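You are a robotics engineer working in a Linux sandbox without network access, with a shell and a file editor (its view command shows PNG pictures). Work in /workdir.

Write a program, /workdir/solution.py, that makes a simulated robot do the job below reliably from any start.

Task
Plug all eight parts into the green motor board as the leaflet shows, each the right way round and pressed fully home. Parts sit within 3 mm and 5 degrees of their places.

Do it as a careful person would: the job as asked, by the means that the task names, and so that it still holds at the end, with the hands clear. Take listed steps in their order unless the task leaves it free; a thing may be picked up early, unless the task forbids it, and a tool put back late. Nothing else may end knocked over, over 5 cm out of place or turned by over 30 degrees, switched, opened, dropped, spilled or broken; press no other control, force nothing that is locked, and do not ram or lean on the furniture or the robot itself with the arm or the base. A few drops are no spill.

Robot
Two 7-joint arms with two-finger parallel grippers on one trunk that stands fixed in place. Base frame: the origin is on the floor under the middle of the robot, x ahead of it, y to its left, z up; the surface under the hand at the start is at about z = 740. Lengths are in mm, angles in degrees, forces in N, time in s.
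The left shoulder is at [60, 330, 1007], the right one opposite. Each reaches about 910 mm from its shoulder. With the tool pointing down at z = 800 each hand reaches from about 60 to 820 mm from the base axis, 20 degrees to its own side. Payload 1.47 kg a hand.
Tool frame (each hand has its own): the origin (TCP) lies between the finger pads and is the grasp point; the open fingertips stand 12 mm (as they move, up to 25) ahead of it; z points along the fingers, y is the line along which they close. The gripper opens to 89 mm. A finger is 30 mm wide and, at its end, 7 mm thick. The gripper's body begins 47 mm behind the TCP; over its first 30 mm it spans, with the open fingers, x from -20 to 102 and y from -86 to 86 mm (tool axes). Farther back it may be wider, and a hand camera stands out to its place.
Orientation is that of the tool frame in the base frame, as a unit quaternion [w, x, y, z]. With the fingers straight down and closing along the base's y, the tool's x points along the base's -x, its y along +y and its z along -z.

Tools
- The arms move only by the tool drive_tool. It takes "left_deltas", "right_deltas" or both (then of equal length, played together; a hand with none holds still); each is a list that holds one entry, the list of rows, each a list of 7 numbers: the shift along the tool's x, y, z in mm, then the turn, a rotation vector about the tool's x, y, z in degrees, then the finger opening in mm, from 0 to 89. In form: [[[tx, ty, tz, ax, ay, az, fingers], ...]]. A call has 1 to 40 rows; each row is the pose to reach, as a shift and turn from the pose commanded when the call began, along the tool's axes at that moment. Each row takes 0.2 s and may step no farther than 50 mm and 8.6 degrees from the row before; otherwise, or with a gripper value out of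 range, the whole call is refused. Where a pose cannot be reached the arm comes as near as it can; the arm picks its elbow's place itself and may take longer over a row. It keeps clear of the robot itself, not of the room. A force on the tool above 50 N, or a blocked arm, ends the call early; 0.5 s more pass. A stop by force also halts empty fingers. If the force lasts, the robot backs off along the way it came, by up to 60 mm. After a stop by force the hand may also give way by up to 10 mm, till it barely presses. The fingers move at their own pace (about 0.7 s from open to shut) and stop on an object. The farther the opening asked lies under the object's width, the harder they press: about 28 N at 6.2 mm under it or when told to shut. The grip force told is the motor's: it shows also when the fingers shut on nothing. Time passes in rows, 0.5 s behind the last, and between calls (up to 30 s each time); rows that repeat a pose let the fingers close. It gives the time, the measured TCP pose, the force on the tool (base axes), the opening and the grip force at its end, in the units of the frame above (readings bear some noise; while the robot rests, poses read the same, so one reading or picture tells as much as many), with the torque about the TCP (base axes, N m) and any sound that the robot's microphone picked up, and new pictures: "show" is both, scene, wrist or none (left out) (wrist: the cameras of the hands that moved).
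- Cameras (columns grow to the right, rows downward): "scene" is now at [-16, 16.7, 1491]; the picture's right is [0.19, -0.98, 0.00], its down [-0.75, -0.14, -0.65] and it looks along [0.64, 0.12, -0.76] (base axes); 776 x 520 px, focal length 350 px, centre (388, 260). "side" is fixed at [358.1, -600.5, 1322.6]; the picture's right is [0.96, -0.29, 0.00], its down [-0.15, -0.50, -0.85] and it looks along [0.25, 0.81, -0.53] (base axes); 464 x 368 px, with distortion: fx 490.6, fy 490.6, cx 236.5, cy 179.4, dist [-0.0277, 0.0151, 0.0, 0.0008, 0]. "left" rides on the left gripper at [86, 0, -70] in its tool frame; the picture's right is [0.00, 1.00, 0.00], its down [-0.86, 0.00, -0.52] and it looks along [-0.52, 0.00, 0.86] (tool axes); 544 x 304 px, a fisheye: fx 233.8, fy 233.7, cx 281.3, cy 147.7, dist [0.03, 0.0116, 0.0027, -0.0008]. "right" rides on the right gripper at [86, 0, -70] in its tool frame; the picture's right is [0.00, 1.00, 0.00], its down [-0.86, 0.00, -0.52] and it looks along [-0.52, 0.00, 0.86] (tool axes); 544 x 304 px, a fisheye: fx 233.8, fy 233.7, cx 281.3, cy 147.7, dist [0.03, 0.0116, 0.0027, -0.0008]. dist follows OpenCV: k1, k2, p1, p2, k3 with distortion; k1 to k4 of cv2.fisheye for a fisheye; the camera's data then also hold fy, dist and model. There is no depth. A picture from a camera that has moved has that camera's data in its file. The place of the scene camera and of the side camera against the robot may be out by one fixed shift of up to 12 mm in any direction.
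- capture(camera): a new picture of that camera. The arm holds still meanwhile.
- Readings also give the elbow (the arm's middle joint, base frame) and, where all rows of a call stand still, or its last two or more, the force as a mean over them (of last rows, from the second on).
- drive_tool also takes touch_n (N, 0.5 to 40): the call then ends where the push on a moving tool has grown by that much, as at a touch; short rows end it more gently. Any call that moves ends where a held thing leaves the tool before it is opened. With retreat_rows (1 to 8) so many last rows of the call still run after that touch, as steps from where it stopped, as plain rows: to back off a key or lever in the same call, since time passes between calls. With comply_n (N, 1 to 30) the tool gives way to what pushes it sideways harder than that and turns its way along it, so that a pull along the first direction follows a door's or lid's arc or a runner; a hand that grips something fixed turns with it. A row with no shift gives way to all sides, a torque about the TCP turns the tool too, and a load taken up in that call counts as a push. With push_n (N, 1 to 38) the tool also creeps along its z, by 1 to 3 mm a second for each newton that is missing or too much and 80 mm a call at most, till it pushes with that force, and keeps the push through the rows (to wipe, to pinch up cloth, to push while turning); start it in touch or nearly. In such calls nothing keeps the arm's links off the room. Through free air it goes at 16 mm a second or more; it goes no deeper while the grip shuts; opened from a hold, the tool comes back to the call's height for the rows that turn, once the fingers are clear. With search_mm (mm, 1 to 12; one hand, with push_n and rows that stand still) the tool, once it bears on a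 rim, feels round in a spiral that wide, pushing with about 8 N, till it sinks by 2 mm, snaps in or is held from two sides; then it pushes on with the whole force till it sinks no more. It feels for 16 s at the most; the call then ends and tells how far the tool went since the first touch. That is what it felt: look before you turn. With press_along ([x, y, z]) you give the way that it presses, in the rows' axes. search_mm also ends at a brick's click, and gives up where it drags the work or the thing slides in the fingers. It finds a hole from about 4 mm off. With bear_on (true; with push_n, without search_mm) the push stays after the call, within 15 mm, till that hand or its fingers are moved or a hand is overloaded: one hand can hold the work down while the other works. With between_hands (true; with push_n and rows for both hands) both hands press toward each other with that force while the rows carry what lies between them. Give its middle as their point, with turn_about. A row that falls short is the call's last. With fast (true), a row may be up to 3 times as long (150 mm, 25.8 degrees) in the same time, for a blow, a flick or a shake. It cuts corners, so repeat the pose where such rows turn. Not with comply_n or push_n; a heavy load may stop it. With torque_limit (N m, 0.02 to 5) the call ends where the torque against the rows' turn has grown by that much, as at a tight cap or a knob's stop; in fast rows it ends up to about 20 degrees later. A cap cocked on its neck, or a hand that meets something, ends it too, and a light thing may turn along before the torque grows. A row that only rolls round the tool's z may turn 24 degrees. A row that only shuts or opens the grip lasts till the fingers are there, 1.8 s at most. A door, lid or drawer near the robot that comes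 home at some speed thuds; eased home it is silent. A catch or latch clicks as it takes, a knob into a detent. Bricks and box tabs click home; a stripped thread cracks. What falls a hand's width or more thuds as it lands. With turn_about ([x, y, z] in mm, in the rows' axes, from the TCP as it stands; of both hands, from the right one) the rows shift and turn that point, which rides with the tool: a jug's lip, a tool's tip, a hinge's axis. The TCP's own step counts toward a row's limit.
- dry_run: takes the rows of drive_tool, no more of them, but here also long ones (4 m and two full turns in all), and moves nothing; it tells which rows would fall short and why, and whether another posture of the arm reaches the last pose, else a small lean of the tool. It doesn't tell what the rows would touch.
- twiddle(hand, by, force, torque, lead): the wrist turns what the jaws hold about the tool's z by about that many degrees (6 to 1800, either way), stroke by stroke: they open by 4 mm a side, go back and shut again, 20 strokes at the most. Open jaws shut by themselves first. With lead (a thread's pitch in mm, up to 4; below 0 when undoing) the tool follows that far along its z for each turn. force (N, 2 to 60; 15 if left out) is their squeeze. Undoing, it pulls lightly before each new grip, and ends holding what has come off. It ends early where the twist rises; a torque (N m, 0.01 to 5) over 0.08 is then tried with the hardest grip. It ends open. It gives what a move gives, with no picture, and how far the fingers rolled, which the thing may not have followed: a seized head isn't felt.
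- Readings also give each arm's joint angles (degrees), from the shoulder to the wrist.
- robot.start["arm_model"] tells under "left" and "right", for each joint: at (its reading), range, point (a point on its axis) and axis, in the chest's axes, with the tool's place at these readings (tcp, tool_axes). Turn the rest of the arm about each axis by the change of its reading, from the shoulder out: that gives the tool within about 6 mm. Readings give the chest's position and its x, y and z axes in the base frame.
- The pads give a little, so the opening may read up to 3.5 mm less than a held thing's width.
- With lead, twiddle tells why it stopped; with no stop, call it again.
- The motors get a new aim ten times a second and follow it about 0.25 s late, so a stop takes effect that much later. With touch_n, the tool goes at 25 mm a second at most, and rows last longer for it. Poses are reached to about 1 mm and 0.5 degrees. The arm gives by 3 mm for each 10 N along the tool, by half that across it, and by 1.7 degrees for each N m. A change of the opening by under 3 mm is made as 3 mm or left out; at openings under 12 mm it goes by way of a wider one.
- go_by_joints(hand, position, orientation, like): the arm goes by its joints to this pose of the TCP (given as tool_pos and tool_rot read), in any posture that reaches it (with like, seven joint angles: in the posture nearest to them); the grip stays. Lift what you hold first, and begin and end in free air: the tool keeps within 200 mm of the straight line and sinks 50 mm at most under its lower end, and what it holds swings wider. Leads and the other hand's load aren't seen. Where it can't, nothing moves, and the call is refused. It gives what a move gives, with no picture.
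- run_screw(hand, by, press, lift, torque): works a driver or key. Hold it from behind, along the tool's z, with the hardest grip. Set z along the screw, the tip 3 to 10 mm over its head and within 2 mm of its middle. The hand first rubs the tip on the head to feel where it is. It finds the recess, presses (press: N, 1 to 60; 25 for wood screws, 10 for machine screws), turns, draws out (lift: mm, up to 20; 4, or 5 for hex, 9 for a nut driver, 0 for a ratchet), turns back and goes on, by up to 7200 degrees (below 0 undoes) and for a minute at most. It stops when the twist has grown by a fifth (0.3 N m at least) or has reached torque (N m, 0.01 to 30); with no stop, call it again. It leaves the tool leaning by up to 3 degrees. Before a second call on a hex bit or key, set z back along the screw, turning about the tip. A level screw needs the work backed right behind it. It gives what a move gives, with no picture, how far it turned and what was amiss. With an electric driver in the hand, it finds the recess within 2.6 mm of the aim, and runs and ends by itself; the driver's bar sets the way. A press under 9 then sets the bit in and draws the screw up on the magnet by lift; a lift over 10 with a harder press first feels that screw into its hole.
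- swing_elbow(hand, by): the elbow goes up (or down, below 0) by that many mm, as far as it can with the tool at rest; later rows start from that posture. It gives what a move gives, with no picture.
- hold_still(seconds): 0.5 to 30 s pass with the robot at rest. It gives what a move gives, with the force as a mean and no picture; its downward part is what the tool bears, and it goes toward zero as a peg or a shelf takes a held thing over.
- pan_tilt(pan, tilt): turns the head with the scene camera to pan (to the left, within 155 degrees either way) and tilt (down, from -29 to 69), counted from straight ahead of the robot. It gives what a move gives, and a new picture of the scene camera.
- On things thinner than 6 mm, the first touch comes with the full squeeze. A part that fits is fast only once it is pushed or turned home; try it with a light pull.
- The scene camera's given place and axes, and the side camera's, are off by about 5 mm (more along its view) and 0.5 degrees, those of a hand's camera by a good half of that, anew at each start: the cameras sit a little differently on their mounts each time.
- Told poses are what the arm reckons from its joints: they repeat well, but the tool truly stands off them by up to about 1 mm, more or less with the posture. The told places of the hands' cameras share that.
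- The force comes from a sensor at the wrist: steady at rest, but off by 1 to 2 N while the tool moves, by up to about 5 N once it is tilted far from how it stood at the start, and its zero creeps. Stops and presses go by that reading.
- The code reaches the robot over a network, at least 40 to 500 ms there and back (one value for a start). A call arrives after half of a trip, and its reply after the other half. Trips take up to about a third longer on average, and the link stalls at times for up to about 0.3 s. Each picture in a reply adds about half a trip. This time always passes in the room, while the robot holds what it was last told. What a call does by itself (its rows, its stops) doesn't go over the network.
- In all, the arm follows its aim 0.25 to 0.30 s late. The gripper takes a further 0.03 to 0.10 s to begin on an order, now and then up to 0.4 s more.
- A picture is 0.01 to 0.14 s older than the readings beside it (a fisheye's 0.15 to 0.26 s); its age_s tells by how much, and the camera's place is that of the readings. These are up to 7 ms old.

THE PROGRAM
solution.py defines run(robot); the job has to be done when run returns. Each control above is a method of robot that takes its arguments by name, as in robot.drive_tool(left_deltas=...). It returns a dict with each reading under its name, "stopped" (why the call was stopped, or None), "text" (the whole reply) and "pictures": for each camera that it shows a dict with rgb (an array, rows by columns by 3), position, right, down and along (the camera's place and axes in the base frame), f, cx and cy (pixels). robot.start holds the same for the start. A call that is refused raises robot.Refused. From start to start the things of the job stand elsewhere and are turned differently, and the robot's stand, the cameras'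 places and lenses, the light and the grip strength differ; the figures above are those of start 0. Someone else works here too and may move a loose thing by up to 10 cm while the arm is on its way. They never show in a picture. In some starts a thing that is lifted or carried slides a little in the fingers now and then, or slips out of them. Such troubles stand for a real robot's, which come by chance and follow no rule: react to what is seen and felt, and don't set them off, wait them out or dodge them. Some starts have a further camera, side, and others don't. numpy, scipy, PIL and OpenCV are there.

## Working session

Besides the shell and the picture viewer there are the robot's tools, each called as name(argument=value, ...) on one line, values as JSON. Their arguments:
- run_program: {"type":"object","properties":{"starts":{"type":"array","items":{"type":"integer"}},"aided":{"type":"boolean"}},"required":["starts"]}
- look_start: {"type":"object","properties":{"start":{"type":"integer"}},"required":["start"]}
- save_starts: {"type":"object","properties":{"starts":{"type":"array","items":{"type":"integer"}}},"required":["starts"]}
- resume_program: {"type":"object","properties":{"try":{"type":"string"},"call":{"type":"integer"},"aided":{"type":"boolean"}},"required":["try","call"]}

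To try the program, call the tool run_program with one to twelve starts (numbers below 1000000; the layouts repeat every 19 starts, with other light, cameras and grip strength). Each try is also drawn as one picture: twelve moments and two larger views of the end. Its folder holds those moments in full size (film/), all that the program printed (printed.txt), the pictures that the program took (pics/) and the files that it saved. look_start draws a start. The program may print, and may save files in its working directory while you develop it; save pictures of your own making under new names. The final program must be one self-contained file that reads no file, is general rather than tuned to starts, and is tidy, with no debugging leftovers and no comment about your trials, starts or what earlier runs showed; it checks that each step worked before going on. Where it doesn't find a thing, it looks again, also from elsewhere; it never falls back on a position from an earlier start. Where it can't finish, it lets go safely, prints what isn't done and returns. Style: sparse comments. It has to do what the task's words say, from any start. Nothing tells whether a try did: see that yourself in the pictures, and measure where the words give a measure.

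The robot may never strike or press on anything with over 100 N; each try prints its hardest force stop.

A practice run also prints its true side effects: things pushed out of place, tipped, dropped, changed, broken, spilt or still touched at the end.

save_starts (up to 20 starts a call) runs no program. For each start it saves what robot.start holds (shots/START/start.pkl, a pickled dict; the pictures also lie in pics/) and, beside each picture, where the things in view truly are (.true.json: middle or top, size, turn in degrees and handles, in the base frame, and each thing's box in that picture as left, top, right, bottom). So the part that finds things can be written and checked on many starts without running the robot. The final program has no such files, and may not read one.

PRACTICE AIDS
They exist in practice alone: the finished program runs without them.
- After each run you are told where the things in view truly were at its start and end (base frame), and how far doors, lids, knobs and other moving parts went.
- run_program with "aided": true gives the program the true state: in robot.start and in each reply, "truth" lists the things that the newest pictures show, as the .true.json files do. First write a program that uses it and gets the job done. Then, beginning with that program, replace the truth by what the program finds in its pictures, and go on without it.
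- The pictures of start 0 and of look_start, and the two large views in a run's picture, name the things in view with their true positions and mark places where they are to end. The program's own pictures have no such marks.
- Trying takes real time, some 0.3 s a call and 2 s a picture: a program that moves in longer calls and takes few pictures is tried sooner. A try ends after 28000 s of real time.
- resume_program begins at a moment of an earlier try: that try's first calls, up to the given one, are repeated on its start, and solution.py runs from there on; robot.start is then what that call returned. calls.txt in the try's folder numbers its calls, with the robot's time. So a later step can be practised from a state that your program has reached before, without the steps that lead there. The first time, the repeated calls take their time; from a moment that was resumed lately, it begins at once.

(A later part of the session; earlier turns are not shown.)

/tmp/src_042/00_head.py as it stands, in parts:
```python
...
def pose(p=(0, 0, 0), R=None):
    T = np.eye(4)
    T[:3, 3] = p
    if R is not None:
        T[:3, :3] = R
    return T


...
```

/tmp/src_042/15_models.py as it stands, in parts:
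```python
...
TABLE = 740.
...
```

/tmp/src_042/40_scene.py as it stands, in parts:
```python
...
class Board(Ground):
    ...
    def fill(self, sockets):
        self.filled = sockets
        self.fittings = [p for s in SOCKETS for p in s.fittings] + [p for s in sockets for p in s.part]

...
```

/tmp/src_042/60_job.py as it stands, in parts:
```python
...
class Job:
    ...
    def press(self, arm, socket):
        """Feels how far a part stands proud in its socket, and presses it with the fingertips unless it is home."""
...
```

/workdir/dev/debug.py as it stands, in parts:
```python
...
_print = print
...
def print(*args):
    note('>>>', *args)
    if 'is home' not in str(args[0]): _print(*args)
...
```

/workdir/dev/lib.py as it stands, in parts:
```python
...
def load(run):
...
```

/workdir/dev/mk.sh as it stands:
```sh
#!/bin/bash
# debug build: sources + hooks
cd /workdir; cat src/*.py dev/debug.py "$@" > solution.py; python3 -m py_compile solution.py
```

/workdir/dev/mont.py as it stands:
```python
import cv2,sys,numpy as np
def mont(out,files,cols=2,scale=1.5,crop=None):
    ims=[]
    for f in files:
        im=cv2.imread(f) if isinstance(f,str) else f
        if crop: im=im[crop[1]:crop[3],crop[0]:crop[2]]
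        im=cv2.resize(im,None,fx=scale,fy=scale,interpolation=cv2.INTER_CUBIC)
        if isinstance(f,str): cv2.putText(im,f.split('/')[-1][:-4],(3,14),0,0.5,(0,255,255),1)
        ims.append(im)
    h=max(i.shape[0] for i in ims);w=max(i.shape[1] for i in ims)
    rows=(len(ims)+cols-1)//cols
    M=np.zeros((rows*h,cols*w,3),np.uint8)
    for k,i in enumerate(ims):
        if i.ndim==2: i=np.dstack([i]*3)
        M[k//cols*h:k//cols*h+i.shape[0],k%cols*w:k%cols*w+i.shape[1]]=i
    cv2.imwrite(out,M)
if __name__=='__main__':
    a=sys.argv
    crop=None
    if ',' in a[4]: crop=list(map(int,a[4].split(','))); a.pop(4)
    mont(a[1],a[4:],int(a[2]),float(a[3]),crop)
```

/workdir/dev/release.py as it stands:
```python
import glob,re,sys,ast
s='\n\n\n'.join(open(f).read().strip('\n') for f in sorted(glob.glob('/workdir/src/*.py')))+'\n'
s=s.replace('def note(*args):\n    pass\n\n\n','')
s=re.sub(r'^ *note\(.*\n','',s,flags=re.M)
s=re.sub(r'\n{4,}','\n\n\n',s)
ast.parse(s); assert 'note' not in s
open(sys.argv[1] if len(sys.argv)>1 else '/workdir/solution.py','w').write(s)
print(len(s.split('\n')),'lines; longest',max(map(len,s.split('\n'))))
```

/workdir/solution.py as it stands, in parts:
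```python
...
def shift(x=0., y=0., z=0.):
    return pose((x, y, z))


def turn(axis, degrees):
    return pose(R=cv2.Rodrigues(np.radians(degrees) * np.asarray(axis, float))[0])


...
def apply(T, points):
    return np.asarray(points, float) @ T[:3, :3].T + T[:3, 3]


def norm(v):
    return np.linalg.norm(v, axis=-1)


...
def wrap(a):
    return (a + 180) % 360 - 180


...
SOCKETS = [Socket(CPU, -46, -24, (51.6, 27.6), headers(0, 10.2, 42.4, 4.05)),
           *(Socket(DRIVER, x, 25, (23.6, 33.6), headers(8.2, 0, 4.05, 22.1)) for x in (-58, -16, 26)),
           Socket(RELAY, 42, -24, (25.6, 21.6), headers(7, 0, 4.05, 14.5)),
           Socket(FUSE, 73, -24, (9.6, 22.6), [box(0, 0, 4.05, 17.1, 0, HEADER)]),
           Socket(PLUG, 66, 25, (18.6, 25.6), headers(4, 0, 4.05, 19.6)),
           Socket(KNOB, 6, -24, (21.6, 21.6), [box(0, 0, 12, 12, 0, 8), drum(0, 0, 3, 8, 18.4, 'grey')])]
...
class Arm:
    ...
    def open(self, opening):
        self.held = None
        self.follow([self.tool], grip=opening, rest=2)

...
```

run_program(starts=[136,137,138,139,140,141,142,143,144,145,146,147])

```text
start 136: the program ran to its end; ended at 918 s after 472 calls; force stops 0; side effects: none; picture: runs/043_start136/film.png
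truly, at the start (base frame, mm): motor board middle [637.0, 213.0, 759.0], turned -36.0 degrees; processor module middle [597.0, -37.0, 762.0], turned -90.0 degrees; motor driver middle [703.0, -25.0, 763.0], turned -90.0 degrees; motor driver middle [703.0, -80.0, 763.0], turned -90.0 degrees; motor driver middle [703.0, -135.0, 763.0], turned -90.0 degrees; relay middle [650.0, -25.0, 767.0], turned -90.0 degrees; fuse middle [650.0, -80.0, 762.0], turned -90.0 degrees; terminal plug middle [650.0, -135.0, 762.0], turned -90.0 degrees; speed knob middle [597.0, -122.0, 760.0], turned -90.0 degrees; module board middle [645.0, -80.0, 749.0], turned -90.0 degrees; controller leaflet middle [917.0, 141.0, 873.0], turned -95.0 degrees
truly, at the end (base frame, mm): motor board middle [637.0, 213.0, 759.0], turned -36.0 degrees; processor module middle [586.0, 221.0, 771.0], turned -36.0 degrees; motor driver middle [673.0, 218.0, 771.0], turned -36.0 degrees; motor driver middle [639.0, 243.0, 771.0], turned -36.0 degrees; motor driver middle [605.0, 267.0, 771.0], turned -36.0 degrees; relay middle [657.0, 169.0, 775.0], turned -36.0 degrees; fuse middle [682.0, 150.0, 770.0], turned -36.0 degrees; terminal plug middle [705.0, 194.0, 771.0], turned -36.0 degrees; speed knob middle [628.0, 190.0, 775.0], turned -60.0 degrees
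1: the processor module is home.
2: the motor driver is home.
3: the motor driver is home.
4: the motor driver is home.
5: the relay is home.
6: the fuse is home.
7: the terminal plug is home.
8: the speed knob is home.
All eight parts are home.

start 137: the program ran to its end; ended at 1012 s after 493 calls; force stops 0; side effects: none; picture: runs/043_start137/film.png
truly, at the start (base frame, mm): motor board middle [635.0, 102.0, 759.0], turned -131.0 degrees; processor module middle [547.0, -87.0, 762.0], turned -90.0 degrees; motor driver middle [643.0, -73.0, 763.0], turned -177.0 degrees; motor driver middle [653.0, -130.0, 763.0], turned -90.0 degrees; motor driver middle [639.0, -189.0, 763.0], turned 167.0 degrees; relay middle [600.0, -75.0, 767.0], turned -90.0 degrees; fuse middle [621.0, -136.0, 754.0], turned -93.0 degrees; terminal plug middle [600.0, -185.0, 762.0], turned -90.0 degrees; speed knob middle [547.0, -172.0, 760.0], turned -90.0 degrees; module board middle [595.0, -130.0, 749.0], turned -90.0 degrees
truly, at the end (base frame, mm): motor board middle [635.0, 102.0, 759.0], turned -131.0 degrees; processor module middle [648.0, 153.0, 771.0], turned -131.0 degrees; motor driver middle [692.0, 129.0, 771.0], turned -132.0 degrees; motor driver middle [664.0, 98.0, 771.0], turned -131.0 degrees; motor driver middle [636.0, 66.0, 771.0], turned -131.0 degrees; relay middle [589.0, 87.0, 775.0], turned -132.0 degrees; fuse middle [569.0, 63.0, 770.0], turned -130.0 degrees; terminal plug middle [610.0, 36.0, 771.0], turned -132.0 degrees; speed knob middle [613.0, 114.0, 775.0], turned -61.0 degrees
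1: the processor module is home.
2: the motor driver is home.
3: the motor driver is home.
4: the motor driver is home.
5: the relay is home.
6: the fuse is home.
7: the terminal plug is home.
8: the speed knob is home.
All eight parts are home.

start 138: the program ran to its end; ended at 1407 s after 626 calls; force stops 0; side effects: none; picture: runs/043_start138/film.png
truly, at the start (base frame, mm): motor board middle [677.0, 104.0, 759.0], turned -145.0 degrees; processor module middle [609.0, -77.0, 762.0], turned -73.0 degrees; motor driver middle [703.0, -75.0, 763.0], turned -90.0 degrees; motor driver middle [703.0, -130.0, 763.0], turned -90.0 degrees; motor driver middle [703.0, -185.0, 763.0], turned -90.0 degrees; relay middle [650.0, -75.0, 767.0], turned -90.0 degrees; fuse middle [632.0, -150.0, 754.0], turned -119.0 degrees; terminal plug middle [650.0, -185.0, 762.0], turned -90.0 degrees; speed knob middle [605.0, -182.0, 760.0], turned 88.0 degrees; module board middle [645.0, -130.0, 749.0], turned -90.0 degrees
truly, at the end (base frame, mm): motor board middle [676.0, 104.0, 759.0], turned -145.0 degrees; processor module middle [701.0, 150.0, 770.0], turned -145.0 degrees; motor driver middle [669.0, 69.0, 771.0], turned -145.0 degrees; motor driver middle [704.0, 93.0, 771.0], turned -145.0 degrees; motor driver middle [738.0, 117.0, 771.0], turned -145.0 degrees; relay middle [628.0, 100.0, 775.0], turned -145.0 degrees; fuse middle [603.0, 82.0, 770.0], turned 35.0 degrees; terminal plug middle [636.0, 46.0, 771.0], turned -145.0 degrees; speed knob middle [658.0, 120.0, 775.0], turned 110.0 degrees
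Trying again: the processor module slipped out.
Trying again: the processor module slipped out.
1: the processor module is home.
2: the motor driver is home.
3: the motor driver is home.
4: the motor driver is home.
5: the relay is home.
6: the fuse is home.
7: the terminal plug is home.
8: the speed knob is home.
All eight parts are home.

start 139: the program ran to its end; ended at 930 s after 459 calls; force stops 0; side effects: none; picture: runs/043_start139/film.png
truly, at the start (base frame, mm): motor board middle [561.0, 269.0, 759.0], turned 75.0 degrees; processor module middle [535.0, 5.0, 762.0], turned -87.0 degrees; motor driver middle [641.0, 23.0, 763.0], turned -87.0 degrees; motor driver middle [643.0, -32.0, 763.0], turned -87.0 degrees; motor driver middle [646.0, -87.0, 763.0], turned -87.0 degrees; relay middle [603.0, -33.0, 767.0], turned -100.0 degrees; fuse middle [569.0, 9.0, 754.0], turned 3.0 degrees; terminal plug middle [593.0, -89.0, 762.0], turned -87.0 degrees; speed knob middle [560.0, -61.0, 760.0], turned -175.0 degrees; module board middle [585.0, -35.0, 749.0], turned -87.0 degrees
truly, at the end (base frame, mm): motor board middle [560.0, 269.0, 759.0], turned 75.0 degrees; processor module middle [572.0, 218.0, 770.0], turned 75.0 degrees; motor driver middle [532.0, 260.0, 771.0], turned 75.0 degrees; motor driver middle [521.0, 219.0, 771.0], turned 75.0 degrees; motor driver middle [543.0, 301.0, 771.0], turned 75.0 degrees; relay middle [594.0, 303.0, 775.0], turned -105.0 degrees; fuse middle [602.0, 333.0, 770.0], turned -105.0 degrees; terminal plug middle [553.0, 339.0, 771.0], turned -105.0 degrees; speed knob middle [585.0, 269.0, 775.0], turned -80.0 degrees
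1: the processor module is home.
2: the motor driver is home.
3: the motor driver is home.
4: the motor driver is home.
5: the relay is home.
6: the fuse is home.
7: the terminal plug is home.
8: the speed knob is home.
All eight parts are home.

start 140: the program ran to its end; ended at 1095 s after 488 calls; force stops 1, the hardest at 50 N; side effects: none; picture: runs/043_start140/film.png
truly, at the start (base frame, mm): motor board middle [537.0, 288.0, 759.0], turned -141.0 degrees; processor module middle [547.0, 63.0, 762.0], turned -90.0 degrees; motor driver middle [653.0, 75.0, 763.0], turned -90.0 degrees; motor driver middle [653.0, 20.0, 763.0], turned -90.0 degrees; motor driver middle [653.0, -35.0, 763.0], turned -90.0 degrees; relay middle [601.0, 63.0, 761.0], turned -134.0 degrees; fuse middle [638.0, 39.0, 754.0], turned -92.0 degrees; terminal plug middle [600.0, -35.0, 762.0], turned -90.0 degrees; speed knob middle [555.0, -38.0, 760.0], turned 51.0 degrees; module board middle [595.0, 20.0, 749.0], turned -90.0 degrees
truly, at the end (base frame, mm): motor board middle [537.0, 288.0, 759.0], turned -141.0 degrees; processor module middle [558.0, 336.0, 770.0], turned -141.0 degrees; motor driver middle [598.0, 306.0, 771.0], turned -141.0 degrees; motor driver middle [565.0, 279.0, 771.0], turned -141.0 degrees; motor driver middle [533.0, 253.0, 771.0], turned -141.0 degrees; relay middle [489.0, 280.0, 775.0], turned -141.0 degrees; fuse middle [465.0, 261.0, 770.0], turned 39.0 degrees; terminal plug middle [502.0, 227.0, 771.0], turned 40.0 degrees; speed knob middle [517.0, 303.0, 775.0], turned 99.0 degrees
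1: the processor module is home.
2: the motor driver is home.
3: the motor driver is home.
4: the motor driver is home.
5: the relay is home.
6: the fuse is home.
7: the terminal plug is home.
8: the speed knob is home.
All eight parts are home.

start 141: the program ran to its end; ended at 1362 s after 628 calls; force stops 1, the hardest at 50 N; side effects: none; picture: runs/043_start141/film.png
truly, at the start (base frame, mm): motor board middle [598.0, 236.0, 759.0], turned -33.0 degrees; processor module middle [547.0, 13.0, 762.0], turned -90.0 degrees; motor driver middle [653.0, 25.0, 763.0], turned -90.0 degrees; motor driver middle [653.0, -30.0, 763.0], turned -90.0 degrees; motor driver middle [653.0, -85.0, 763.0], turned -90.0 degrees; relay middle [600.0, 25.0, 767.0], turned -90.0 degrees; fuse middle [600.0, -30.0, 762.0], turned -90.0 degrees; terminal plug middle [601.0, -63.0, 759.0], turned -61.0 degrees; speed knob middle [551.0, -54.0, 760.0], turned -175.0 degrees; module board middle [595.0, -30.0, 749.0], turned -90.0 degrees; controller leaflet middle [848.0, 224.0, 873.0], turned -86.0 degrees
truly, at the end (base frame, mm): motor board middle [598.0, 236.0, 759.0], turned -33.0 degrees; processor module middle [545.0, 241.0, 770.0], turned -33.0 degrees; motor driver middle [598.0, 265.0, 771.0], turned -33.0 degrees; motor driver middle [563.0, 288.0, 771.0], turned -33.0 degrees; motor driver middle [633.0, 242.0, 771.0], turned -33.0 degrees; relay middle [619.0, 193.0, 775.0], turned -33.0 degrees; fuse middle [646.0, 175.0, 770.0], turned -33.0 degrees; terminal plug middle [667.0, 220.0, 771.0], turned 147.0 degrees; speed knob middle [589.0, 212.0, 775.0], turned -148.0 degrees
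Trying again: the processor module slipped out.
1: the processor module is home.
Trying again: the motor driver does not go into its socket.
2: the motor driver is home.
Trying again: the motor driver slipped out.
Trying again: the motor driver cannot be pressed.
3: the motor driver is home.
4: the motor driver is home.
5: the relay is home.
6: the fuse is home.
7: the terminal plug is home.
8: the speed knob is home.
All eight parts are home.

start 142: the program ran to its end; ended at 977 s after 434 calls; force stops 0; side effects: none; picture: runs/043_start142/film.png
truly, at the start (base frame, mm): motor board middle [536.0, 130.0, 759.0], turned 22.0 degrees; processor module middle [547.0, -37.0, 762.0], turned -90.0 degrees; motor driver middle [653.0, -25.0, 763.0], turned -90.0 degrees; motor driver middle [653.0, -80.0, 763.0], turned -90.0 degrees; motor driver middle [552.0, -88.0, 763.0], turned -86.0 degrees; relay middle [600.0, -25.0, 767.0], turned -90.0 degrees; fuse middle [600.0, -80.0, 762.0], turned -90.0 degrees; terminal plug middle [600.0, -135.0, 762.0], turned -90.0 degrees; speed knob middle [547.0, -122.0, 760.0], turned -90.0 degrees; module board middle [595.0, -80.0, 749.0], turned -90.0 degrees; controller leaflet middle [841.0, 135.0, 873.0], turned -92.0 degrees
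truly, at the end (base frame, mm): motor board middle [536.0, 130.0, 759.0], turned 22.0 degrees; processor module middle [502.0, 90.0, 770.0], turned 22.0 degrees; motor driver middle [551.0, 163.0, 771.0], turned 22.0 degrees; motor driver middle [512.0, 147.0, 771.0], turned 22.0 degrees; motor driver middle [473.0, 132.0, 771.0], turned 22.0 degrees; relay middle [584.0, 124.0, 775.0], turned 22.0 degrees; fuse middle [613.0, 135.0, 770.0], turned 23.0 degrees; terminal plug middle [588.0, 178.0, 771.0], turned -158.0 degrees; speed knob middle [550.0, 110.0, 775.0], turned -82.0 degrees
1: the processor module is home.
2: the motor driver is home.
3: the motor driver is home.
4: the motor driver is home.
5: the relay is home.
6: the fuse is home.
7: the terminal plug is home.
8: the speed knob is home.
All eight parts are home.

start 143: the program ran to its end; ended at 1277 s after 643 calls; force stops 0; side effects: none; picture: runs/043_start143/film.png
truly, at the start (base frame, mm): motor board middle [722.0, 234.0, 759.0], turned 15.0 degrees; processor module middle [647.0, 13.0, 762.0], turned -90.0 degrees; motor driver middle [645.0, -80.0, 763.0], turned -63.0 degrees; motor driver middle [753.0, -30.0, 763.0], turned -90.0 degrees; motor driver middle [753.0, -85.0, 763.0], turned -90.0 degrees; relay middle [700.0, 25.0, 767.0], turned -90.0 degrees; fuse middle [718.0, -49.0, 754.0], turned -68.0 degrees; terminal plug middle [700.0, -85.0, 762.0], turned -90.0 degrees; speed knob middle [657.0, -35.0, 760.0], turned 173.0 degrees; module board middle [695.0, -30.0, 749.0], turned -90.0 degrees
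truly, at the end (base frame, mm): motor board middle [722.0, 234.0, 759.0], turned 15.0 degrees; processor module middle [682.0, 199.0, 770.0], turned 15.0 degrees; motor driver middle [740.0, 265.0, 771.0], turned 15.0 degrees; motor driver middle [659.0, 243.0, 771.0], turned 15.0 degrees; motor driver middle [700.0, 254.0, 771.0], turned 15.0 degrees; relay middle [768.0, 221.0, 775.0], turned -165.0 degrees; fuse middle [798.0, 229.0, 770.0], turned -165.0 degrees; terminal plug middle [779.0, 275.0, 771.0], turned -166.0 degrees; speed knob middle [733.0, 212.0, 775.0], turned -151.0 degrees
Trying again: the processor module does not go into its socket.
1: the processor module is home.
2: the motor driver is home.
3: the motor driver is home.
4: the motor driver is home.
5: the relay is home.
6: the fuse is home.
7: the terminal plug is home.
8: the speed knob is home.
All eight parts are home.

start 144: the program ran to its end; ended at 1101 s after 548 calls; force stops 0; side effects: none; picture: runs/043_start144/film.png
truly, at the start (base frame, mm): motor board middle [654.0, 178.0, 759.0], turned -114.0 degrees; processor module middle [647.0, -87.0, 762.0], turned -90.0 degrees; motor driver middle [753.0, -75.0, 763.0], turned -90.0 degrees; motor driver middle [753.0, -130.0, 763.0], turned -90.0 degrees; motor driver middle [753.0, -185.0, 763.0], turned -90.0 degrees; relay middle [711.0, -84.0, 761.0], turned 104.0 degrees; fuse middle [700.0, -130.0, 762.0], turned -90.0 degrees; terminal plug middle [700.0, -185.0, 762.0], turned -90.0 degrees; speed knob middle [663.0, -136.0, 760.0], turned 83.0 degrees; module board middle [695.0, -130.0, 749.0], turned -90.0 degrees
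truly, at the end (base frame, mm): motor board middle [654.0, 178.0, 759.0], turned -114.0 degrees; processor module middle [651.0, 231.0, 770.0], turned -114.0 degrees; motor driver middle [700.0, 221.0, 771.0], turned -114.0 degrees; motor driver middle [683.0, 183.0, 771.0], turned -114.0 degrees; motor driver middle [666.0, 145.0, 771.0], turned -114.0 degrees; relay middle [615.0, 150.0, 775.0], turned 66.0 degrees; fuse middle [602.0, 121.0, 770.0], turned -114.0 degrees; terminal plug middle [650.0, 108.0, 771.0], turned -114.0 degrees; speed knob middle [629.0, 183.0, 775.0], turned -168.0 degrees
1: the processor module is home.
2: the motor driver is home.
3: the motor driver is home.
4: the motor driver is home.
5: the relay is home.
6: the fuse is home.
7: the terminal plug is home.
8: the speed knob is home.
All eight parts are home.

start 145: the program ran to its end; ended at 1114 s after 514 calls; force stops 0; side effects: none; picture: runs/043_start145/film.png
truly, at the start (base frame, mm): motor board middle [636.0, 172.0, 759.0], turned 100.0 degrees; processor module middle [544.0, -42.0, 762.0], turned -87.0 degrees; motor driver middle [650.0, -37.0, 763.0], turned -176.0 degrees; motor driver middle [652.0, -78.0, 763.0], turned -87.0 degrees; motor driver middle [655.0, -133.0, 763.0], turned -87.0 degrees; relay middle [596.0, -26.0, 767.0], turned -87.0 degrees; fuse middle [604.0, -108.0, 754.0], turned -49.0 degrees; terminal plug middle [602.0, -136.0, 762.0], turned -87.0 degrees; speed knob middle [554.0, -111.0, 760.0], turned 174.0 degrees; module board middle [594.0, -82.0, 749.0], turned -87.0 degrees
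truly, at the end (base frame, mm): motor board middle [636.0, 172.0, 759.0], turned 100.0 degrees; processor module middle [668.0, 130.0, 770.0], turned 100.0 degrees; motor driver middle [621.0, 110.0, 771.0], turned 100.0 degrees; motor driver middle [614.0, 152.0, 771.0], turned 100.0 degrees; motor driver middle [607.0, 193.0, 771.0], turned 100.0 degrees; relay middle [653.0, 217.0, 775.0], turned -80.0 degrees; fuse middle [648.0, 247.0, 770.0], turned 100.0 degrees; terminal plug middle [600.0, 232.0, 771.0], turned -80.0 degrees; speed knob middle [659.0, 181.0, 775.0], turned 154.0 degrees
1: the processor module is home.
2: the motor driver is home.
3: the motor driver is home.
4: the motor driver is home.
5: the relay is home.
6: the fuse is home.
7: the terminal plug is home.
8: the speed knob is home.
All eight parts are home.

start 146: the program ran to its end; ended at 1012 s after 498 calls; force stops 0; side effects: none; picture: runs/043_start146/film.png
truly, at the start (base frame, mm): motor board middle [603.0, 148.0, 759.0], turned -19.0 degrees; processor module middle [549.0, -25.0, 762.0], turned 41.0 degrees; motor driver middle [653.0, -27.0, 763.0], turned -95.0 degrees; motor driver middle [648.0, -82.0, 763.0], turned -95.0 degrees; motor driver middle [643.0, -137.0, 763.0], turned -95.0 degrees; relay middle [600.0, -23.0, 767.0], turned -95.0 degrees; fuse middle [567.0, -75.0, 754.0], turned 19.0 degrees; terminal plug middle [590.0, -132.0, 762.0], turned -95.0 degrees; speed knob middle [539.0, -115.0, 760.0], turned -95.0 degrees; module board middle [590.0, -77.0, 749.0], turned -95.0 degrees
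truly, at the end (base frame, mm): motor board middle [603.0, 148.0, 759.0], turned -19.0 degrees; processor module middle [551.0, 141.0, 770.0], turned -19.0 degrees; motor driver middle [596.0, 177.0, 771.0], turned -19.0 degrees; motor driver middle [556.0, 191.0, 771.0], turned -19.0 degrees; motor driver middle [635.0, 163.0, 772.0], turned -19.0 degrees; relay middle [635.0, 112.0, 775.0], turned -19.0 degrees; fuse middle [664.0, 102.0, 770.0], turned -19.0 degrees; terminal plug middle [673.0, 150.0, 771.0], turned -19.0 degrees; speed knob middle [601.0, 124.0, 775.0], turned -76.0 degrees
1: the processor module is home.
2: the motor driver is home.
3: the motor driver is home.
4: the motor driver is home.
5: the relay is home.
6: the fuse is home.
7: the terminal plug is home.
8: the speed knob is home.
All eight parts are home.

start 147: the program ran to its end; ended at 1070 s after 505 calls; force stops 0; side effects: none; picture: runs/043_start147/film.png
truly, at the start (base frame, mm): motor board middle [613.0, 69.0, 759.0], turned 115.0 degrees; processor module middle [541.0, -142.0, 762.0], turned -89.0 degrees; motor driver middle [647.0, -129.0, 763.0], turned -89.0 degrees; motor driver middle [648.0, -184.0, 763.0], turned -89.0 degrees; motor driver middle [648.0, -239.0, 763.0], turned -89.0 degrees; relay middle [594.0, -129.0, 767.0], turned -89.0 degrees; fuse middle [586.0, -166.0, 754.0], turned 164.0 degrees; terminal plug middle [595.0, -239.0, 762.0], turned -89.0 degrees; speed knob middle [542.0, -227.0, 760.0], turned -89.0 degrees; module board middle [590.0, -184.0, 749.0], turned -89.0 degrees; controller leaflet middle [854.0, 55.0, 873.0], turned -94.0 degrees
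truly, at the end (base frame, mm): motor board middle [613.0, 69.0, 759.0], turned 115.0 degrees; processor module middle [654.0, 38.0, 770.0], turned 115.0 degrees; motor driver middle [579.0, 82.0, 771.0], turned 115.0 degrees; motor driver middle [615.0, 6.0, 771.0], turned 115.0 degrees; motor driver middle [597.0, 44.0, 771.0], turned 115.0 degrees; relay middle [616.0, 118.0, 775.0], turned -65.0 degrees; fuse middle [603.0, 146.0, 770.0], turned 116.0 degrees; terminal plug middle [562.0, 118.0, 771.0], turned -65.0 degrees; speed knob middle [632.0, 85.0, 775.0], turned -3.0 degrees; module board middle [590.0, -184.0, 749.0], turned -89.0 degrees
1: the processor module is home.
2: the motor driver is home.
3: the motor driver is home.
4: the motor driver is home.
5: the relay is home.
6: the fuse is home.
7: the terminal plug is home.
8: the speed knob is home.
All eight parts are home.
```

```bash
cd /workdir; export OMP_NUM_THREADS=1; cp solution.py /tmp/solution_043.py; cat > dev/ends.py <<'E'
from lib import *
import re
# start: board x y yaw | cpu | 3 drivers | relay | fuse | plug | knob   (x y z yaw)
for line in open(sys.argv[1]):
    name,rest=line.split(':'); v=[np.array(p.split(),float) for p in rest.split('|')]
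    B=shift(*v[0][:2])@turn(Z,v[0][2]); worst=wy=0; used=set(); dz=[]
    for kind,p,z in zip([s.kind for s in SOCKETS],v[1:],(770.4,771,771,771,775,770,771,775)):
        c=np.concatenate([q.corners for q in kind.prisms]); c=(c.min(0)+c.max(0))/2
        d,i=min((norm(apply(B@s.pose,c)[:2]-p[:2]),i) for i,s in enumerate(SOCKETS) if s.kind is kind); used.add(i)
        a=abs(wrap(p[3]-v[0][2])); a=(0,a,min(a,180-a))[kind.order]
        worst=max(worst,np.hypot(d,p[2]-z)); wy=max(wy,a); dz.append(p[2]-z)
    print(name,'sockets',len(used),'worst mm %.1f'%worst,'worst deg',wy,'dz max %.1f'%max(dz))
E
cat > /tmp/e043.txt <<'E'
136: 637 213 -36|586 221 771 -36|673 218 771 -36|639 243 771 -36|605 267 771 -36|657 169 775 -36|682 150 770 -36|705 194 771 -36|628 190 775 -60
137: 635 102 -131|648 153 771 -131|692 129 771 -132|664 98 771 -131|636 66 771 -131|589 87 775 -132|569 63 770 -130|610 36 771 -132|613 114 775 -61
138: 676 104 -145|701 150 770 -145|669 69 771 -145|704 93 771 -145|738 117 771 -145|628 100 775 -145|603 82 770 35|636 46 771 -145|658 120 775 110
139: 560 269 75|572 218 770 75|532 260 771 75|521 219 771 75|543 301 771 75|594 303 775 -105|602 333 770 -105|553 339 771 -105|585 269 775 -80
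140: 537 288 -141|558 336 770 -141|598 306 771 -141|565 279 771 -141|533 253 771 -141|489 280 775 -141|465 261 770 39|502 227 771 40|517 303 775 99
141: 598 236 -33|545 241 770 -33|598 265 771 -33|563 288 771 -33|633 242 771 -33|619 193 775 -33|646 175 770 -33|667 220 771 147|589 212 775 -148
142: 536 130 22|502 90 770 22|551 163 771 22|512 147 771 22|473 132 771 22|584 124 775 22|613 135 770 23|588 178 771 -158|550 110 775 -82
143: 722 234 15|682 199 770 15|740 265 771 15|659 243 771 15|700 254 771 15|768 221 775 -165|798 229 770 -165|779 275 771 -166|733 212 775 -151
144: 654 178 -114|651 231 770 -114|700 221 771 -114|683 183 771 -114|666 145 771 -114|615 150 775 66|602 121 770 -114|650 108 771 -114|629 183 775 -168
145: 636 172 100|668 130 770 100|621 110 771 100|614 152 771 100|607 193 771 100|653 217 775 -80|648 247 770 100|600 232 771 -80|659 181 775 154
146: 603 148 -19|551 141 770 -19|596 177 771 -19|556 191 771 -19|635 163 772 -19|635 112 775 -19|664 102 770 -19|673 150 771 -19|601 124 775 -76
147: 613 69 115|654 38 770 115|579 82 771 115|615 6 771 115|597 44 771 115|616 118 775 -65|603 146 770 116|562 118 771 -65|632 85 775 -3
E
python3 dev/ends.py /tmp/e043.txt; ls runs/043_start146 runs/043_start146/film | head -40; sed -n 1,3p runs/043_start146/calls.txt; grep -c . runs/043_start146/printed.txt
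```

```text
136 sockets 8 worst mm 0.9 worst deg 0 dz max 0.6
137 sockets 8 worst mm 1.0 worst deg 1.0 dz max 0.6
138 sockets 8 worst mm 0.9 worst deg 0 dz max 0.0
139 sockets 8 worst mm 1.0 worst deg 0 dz max 0.0
140 sockets 8 worst mm 0.9 worst deg 1.0 dz max 0.0
141 sockets 8 worst mm 1.2 worst deg 0 dz max 0.0
142 sockets 8 worst mm 0.6 worst deg 1.0 dz max 0.0
143 sockets 8 worst mm 1.4 worst deg 1.0 dz max 0.0
144 sockets 8 worst mm 1.0 worst deg 0 dz max 0.0
145 sockets 8 worst mm 1.5 worst deg 0 dz max 0.0
146 sockets 8 worst mm 1.2 worst deg 0 dz max 1.0
147 sockets 8 worst mm 1.3 worst deg 1.0 dz max 0.0
runs/043_start146:
calls.txt
film
film.png
pics
printed.txt
solution.py

runs/043_start146/film:
00_0s.png
01_35s.png
02_60s.png
03_121s.png
04_154s.png
05_239s.png
06_314s.png
07_434s.png
08_545s.png
09_751s.png
10_879s.png
11_1012s.png
1 4.3 s go_by_joints
2 6.6 s drive_tool
3 7.7 s drive_tool
9
```

View /workdir/runs/043_start141/film.png

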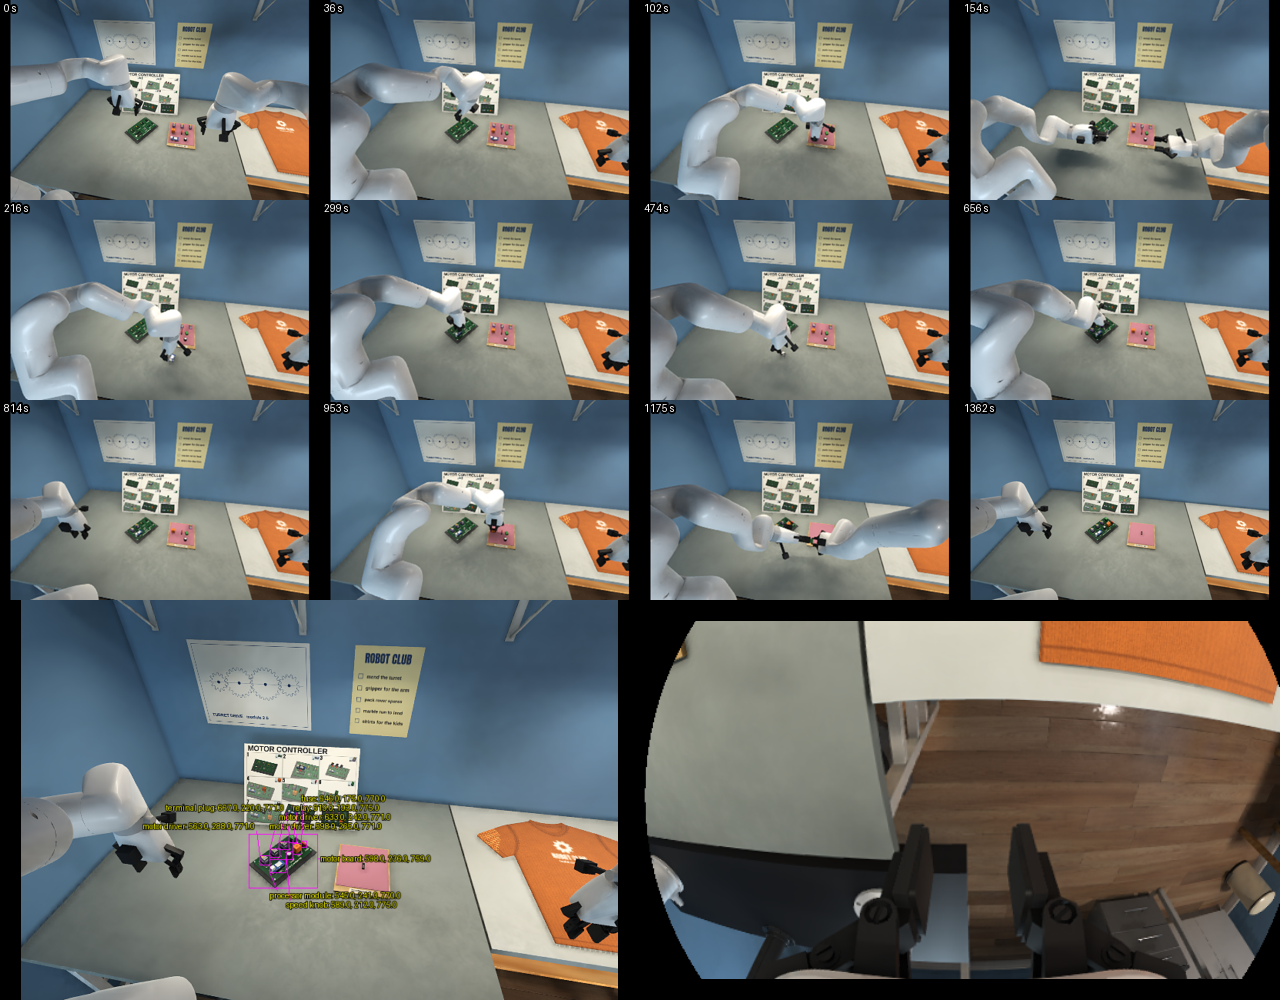

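```bash
cd /workdir; cat > dev/x_last.py <<'E'

def _work(self):
    s0 = pickle.load(open('/workdir/shots/0/start.pkl', 'rb'))
    self.scene.board.pose = shift(603, 148, TABLE + 17.6) @ turn(Z, -19); self.scene.tray.pose = shift(590, -77, 752)
    self.board.fill(SOCKETS); self.scene.leaflet = 800
    for s in SOCKETS[1:4]:
        self.scene.snapped = False
        self.press(self.arms[0], s)
        _print('driver', s.pose[0, 3], 'snap heard', self.scene.snapped, 'proud', round(self.proud, 2))
Job.work = _work
_init2 = Job.__init__
def _i(self, robot):
    s0 = pickle.load(open('/workdir/shots/0/start.pkl', 'rb'))
    for k in ('arm_model', 'chest position', 'chest axes'): robot.start.setdefault(k, s0[k])
    _init2(self, robot)
Job.__init__ = _i
E
dev/mk.sh dev/x_last.py; tail -2 runs/043_start146/calls.txt
```

```text
497 1009.7 s drive_tool
498 1011.6 s go_by_joints
```

resume_program(try="043_start146", call=498)

```text
start 146: the program ran to its end; ended at 1111 s after 69 calls; force stops 0; side effects: none; picture: runs/044_start146/film.png
truly, at the start (base frame, mm): motor board middle [603.0, 148.0, 759.0], turned -19.0 degrees; processor module middle [549.0, -25.0, 762.0], turned 41.0 degrees; motor driver middle [653.0, -27.0, 763.0], turned -95.0 degrees; motor driver middle [648.0, -82.0, 763.0], turned -95.0 degrees; motor driver middle [643.0, -137.0, 763.0], turned -95.0 degrees; relay middle [600.0, -23.0, 767.0], turned -95.0 degrees; fuse middle [567.0, -75.0, 754.0], turned 19.0 degrees; terminal plug middle [590.0, -132.0, 762.0], turned -95.0 degrees; speed knob middle [539.0, -115.0, 760.0], turned -95.0 degrees; module board middle [590.0, -77.0, 749.0], turned -95.0 degrees
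truly, at the end (base frame, mm): motor board middle [603.0, 148.0, 759.0], turned -19.0 degrees; processor module middle [551.0, 141.0, 770.0], turned -19.0 degrees; motor driver middle [596.0, 177.0, 771.0], turned -19.0 degrees; motor driver middle [556.0, 191.0, 771.0], turned -19.0 degrees; motor driver middle [635.0, 163.0, 771.0], turned -19.0 degrees; relay middle [635.0, 112.0, 775.0], turned -19.0 degrees; fuse middle [664.0, 102.0, 770.0], turned -19.0 degrees; terminal plug middle [673.0, 150.0, 771.0], turned -19.0 degrees; speed knob middle [601.0, 124.0, 775.0], turned -76.0 degrees
press motor driver False -0.04 -0.74 47
driver -58.0 snap heard False proud -0.74
press motor driver False -0.34 -0.44 45
driver -16.0 snap heard False proud -0.44
press motor driver False 0.06 -0.24 46
driver 26.0 snap heard False proud -0.24
All eight parts are home.
filled 8 calls 69 pics 0 cpu 1
```

```bash
cd /workdir; python3 dev/release.py; cmp solution.py /tmp/solution_043.py && cmp solution.py runs/043_start146/solution.py && echo same
```

```text
1849 lines; longest 120
same
```

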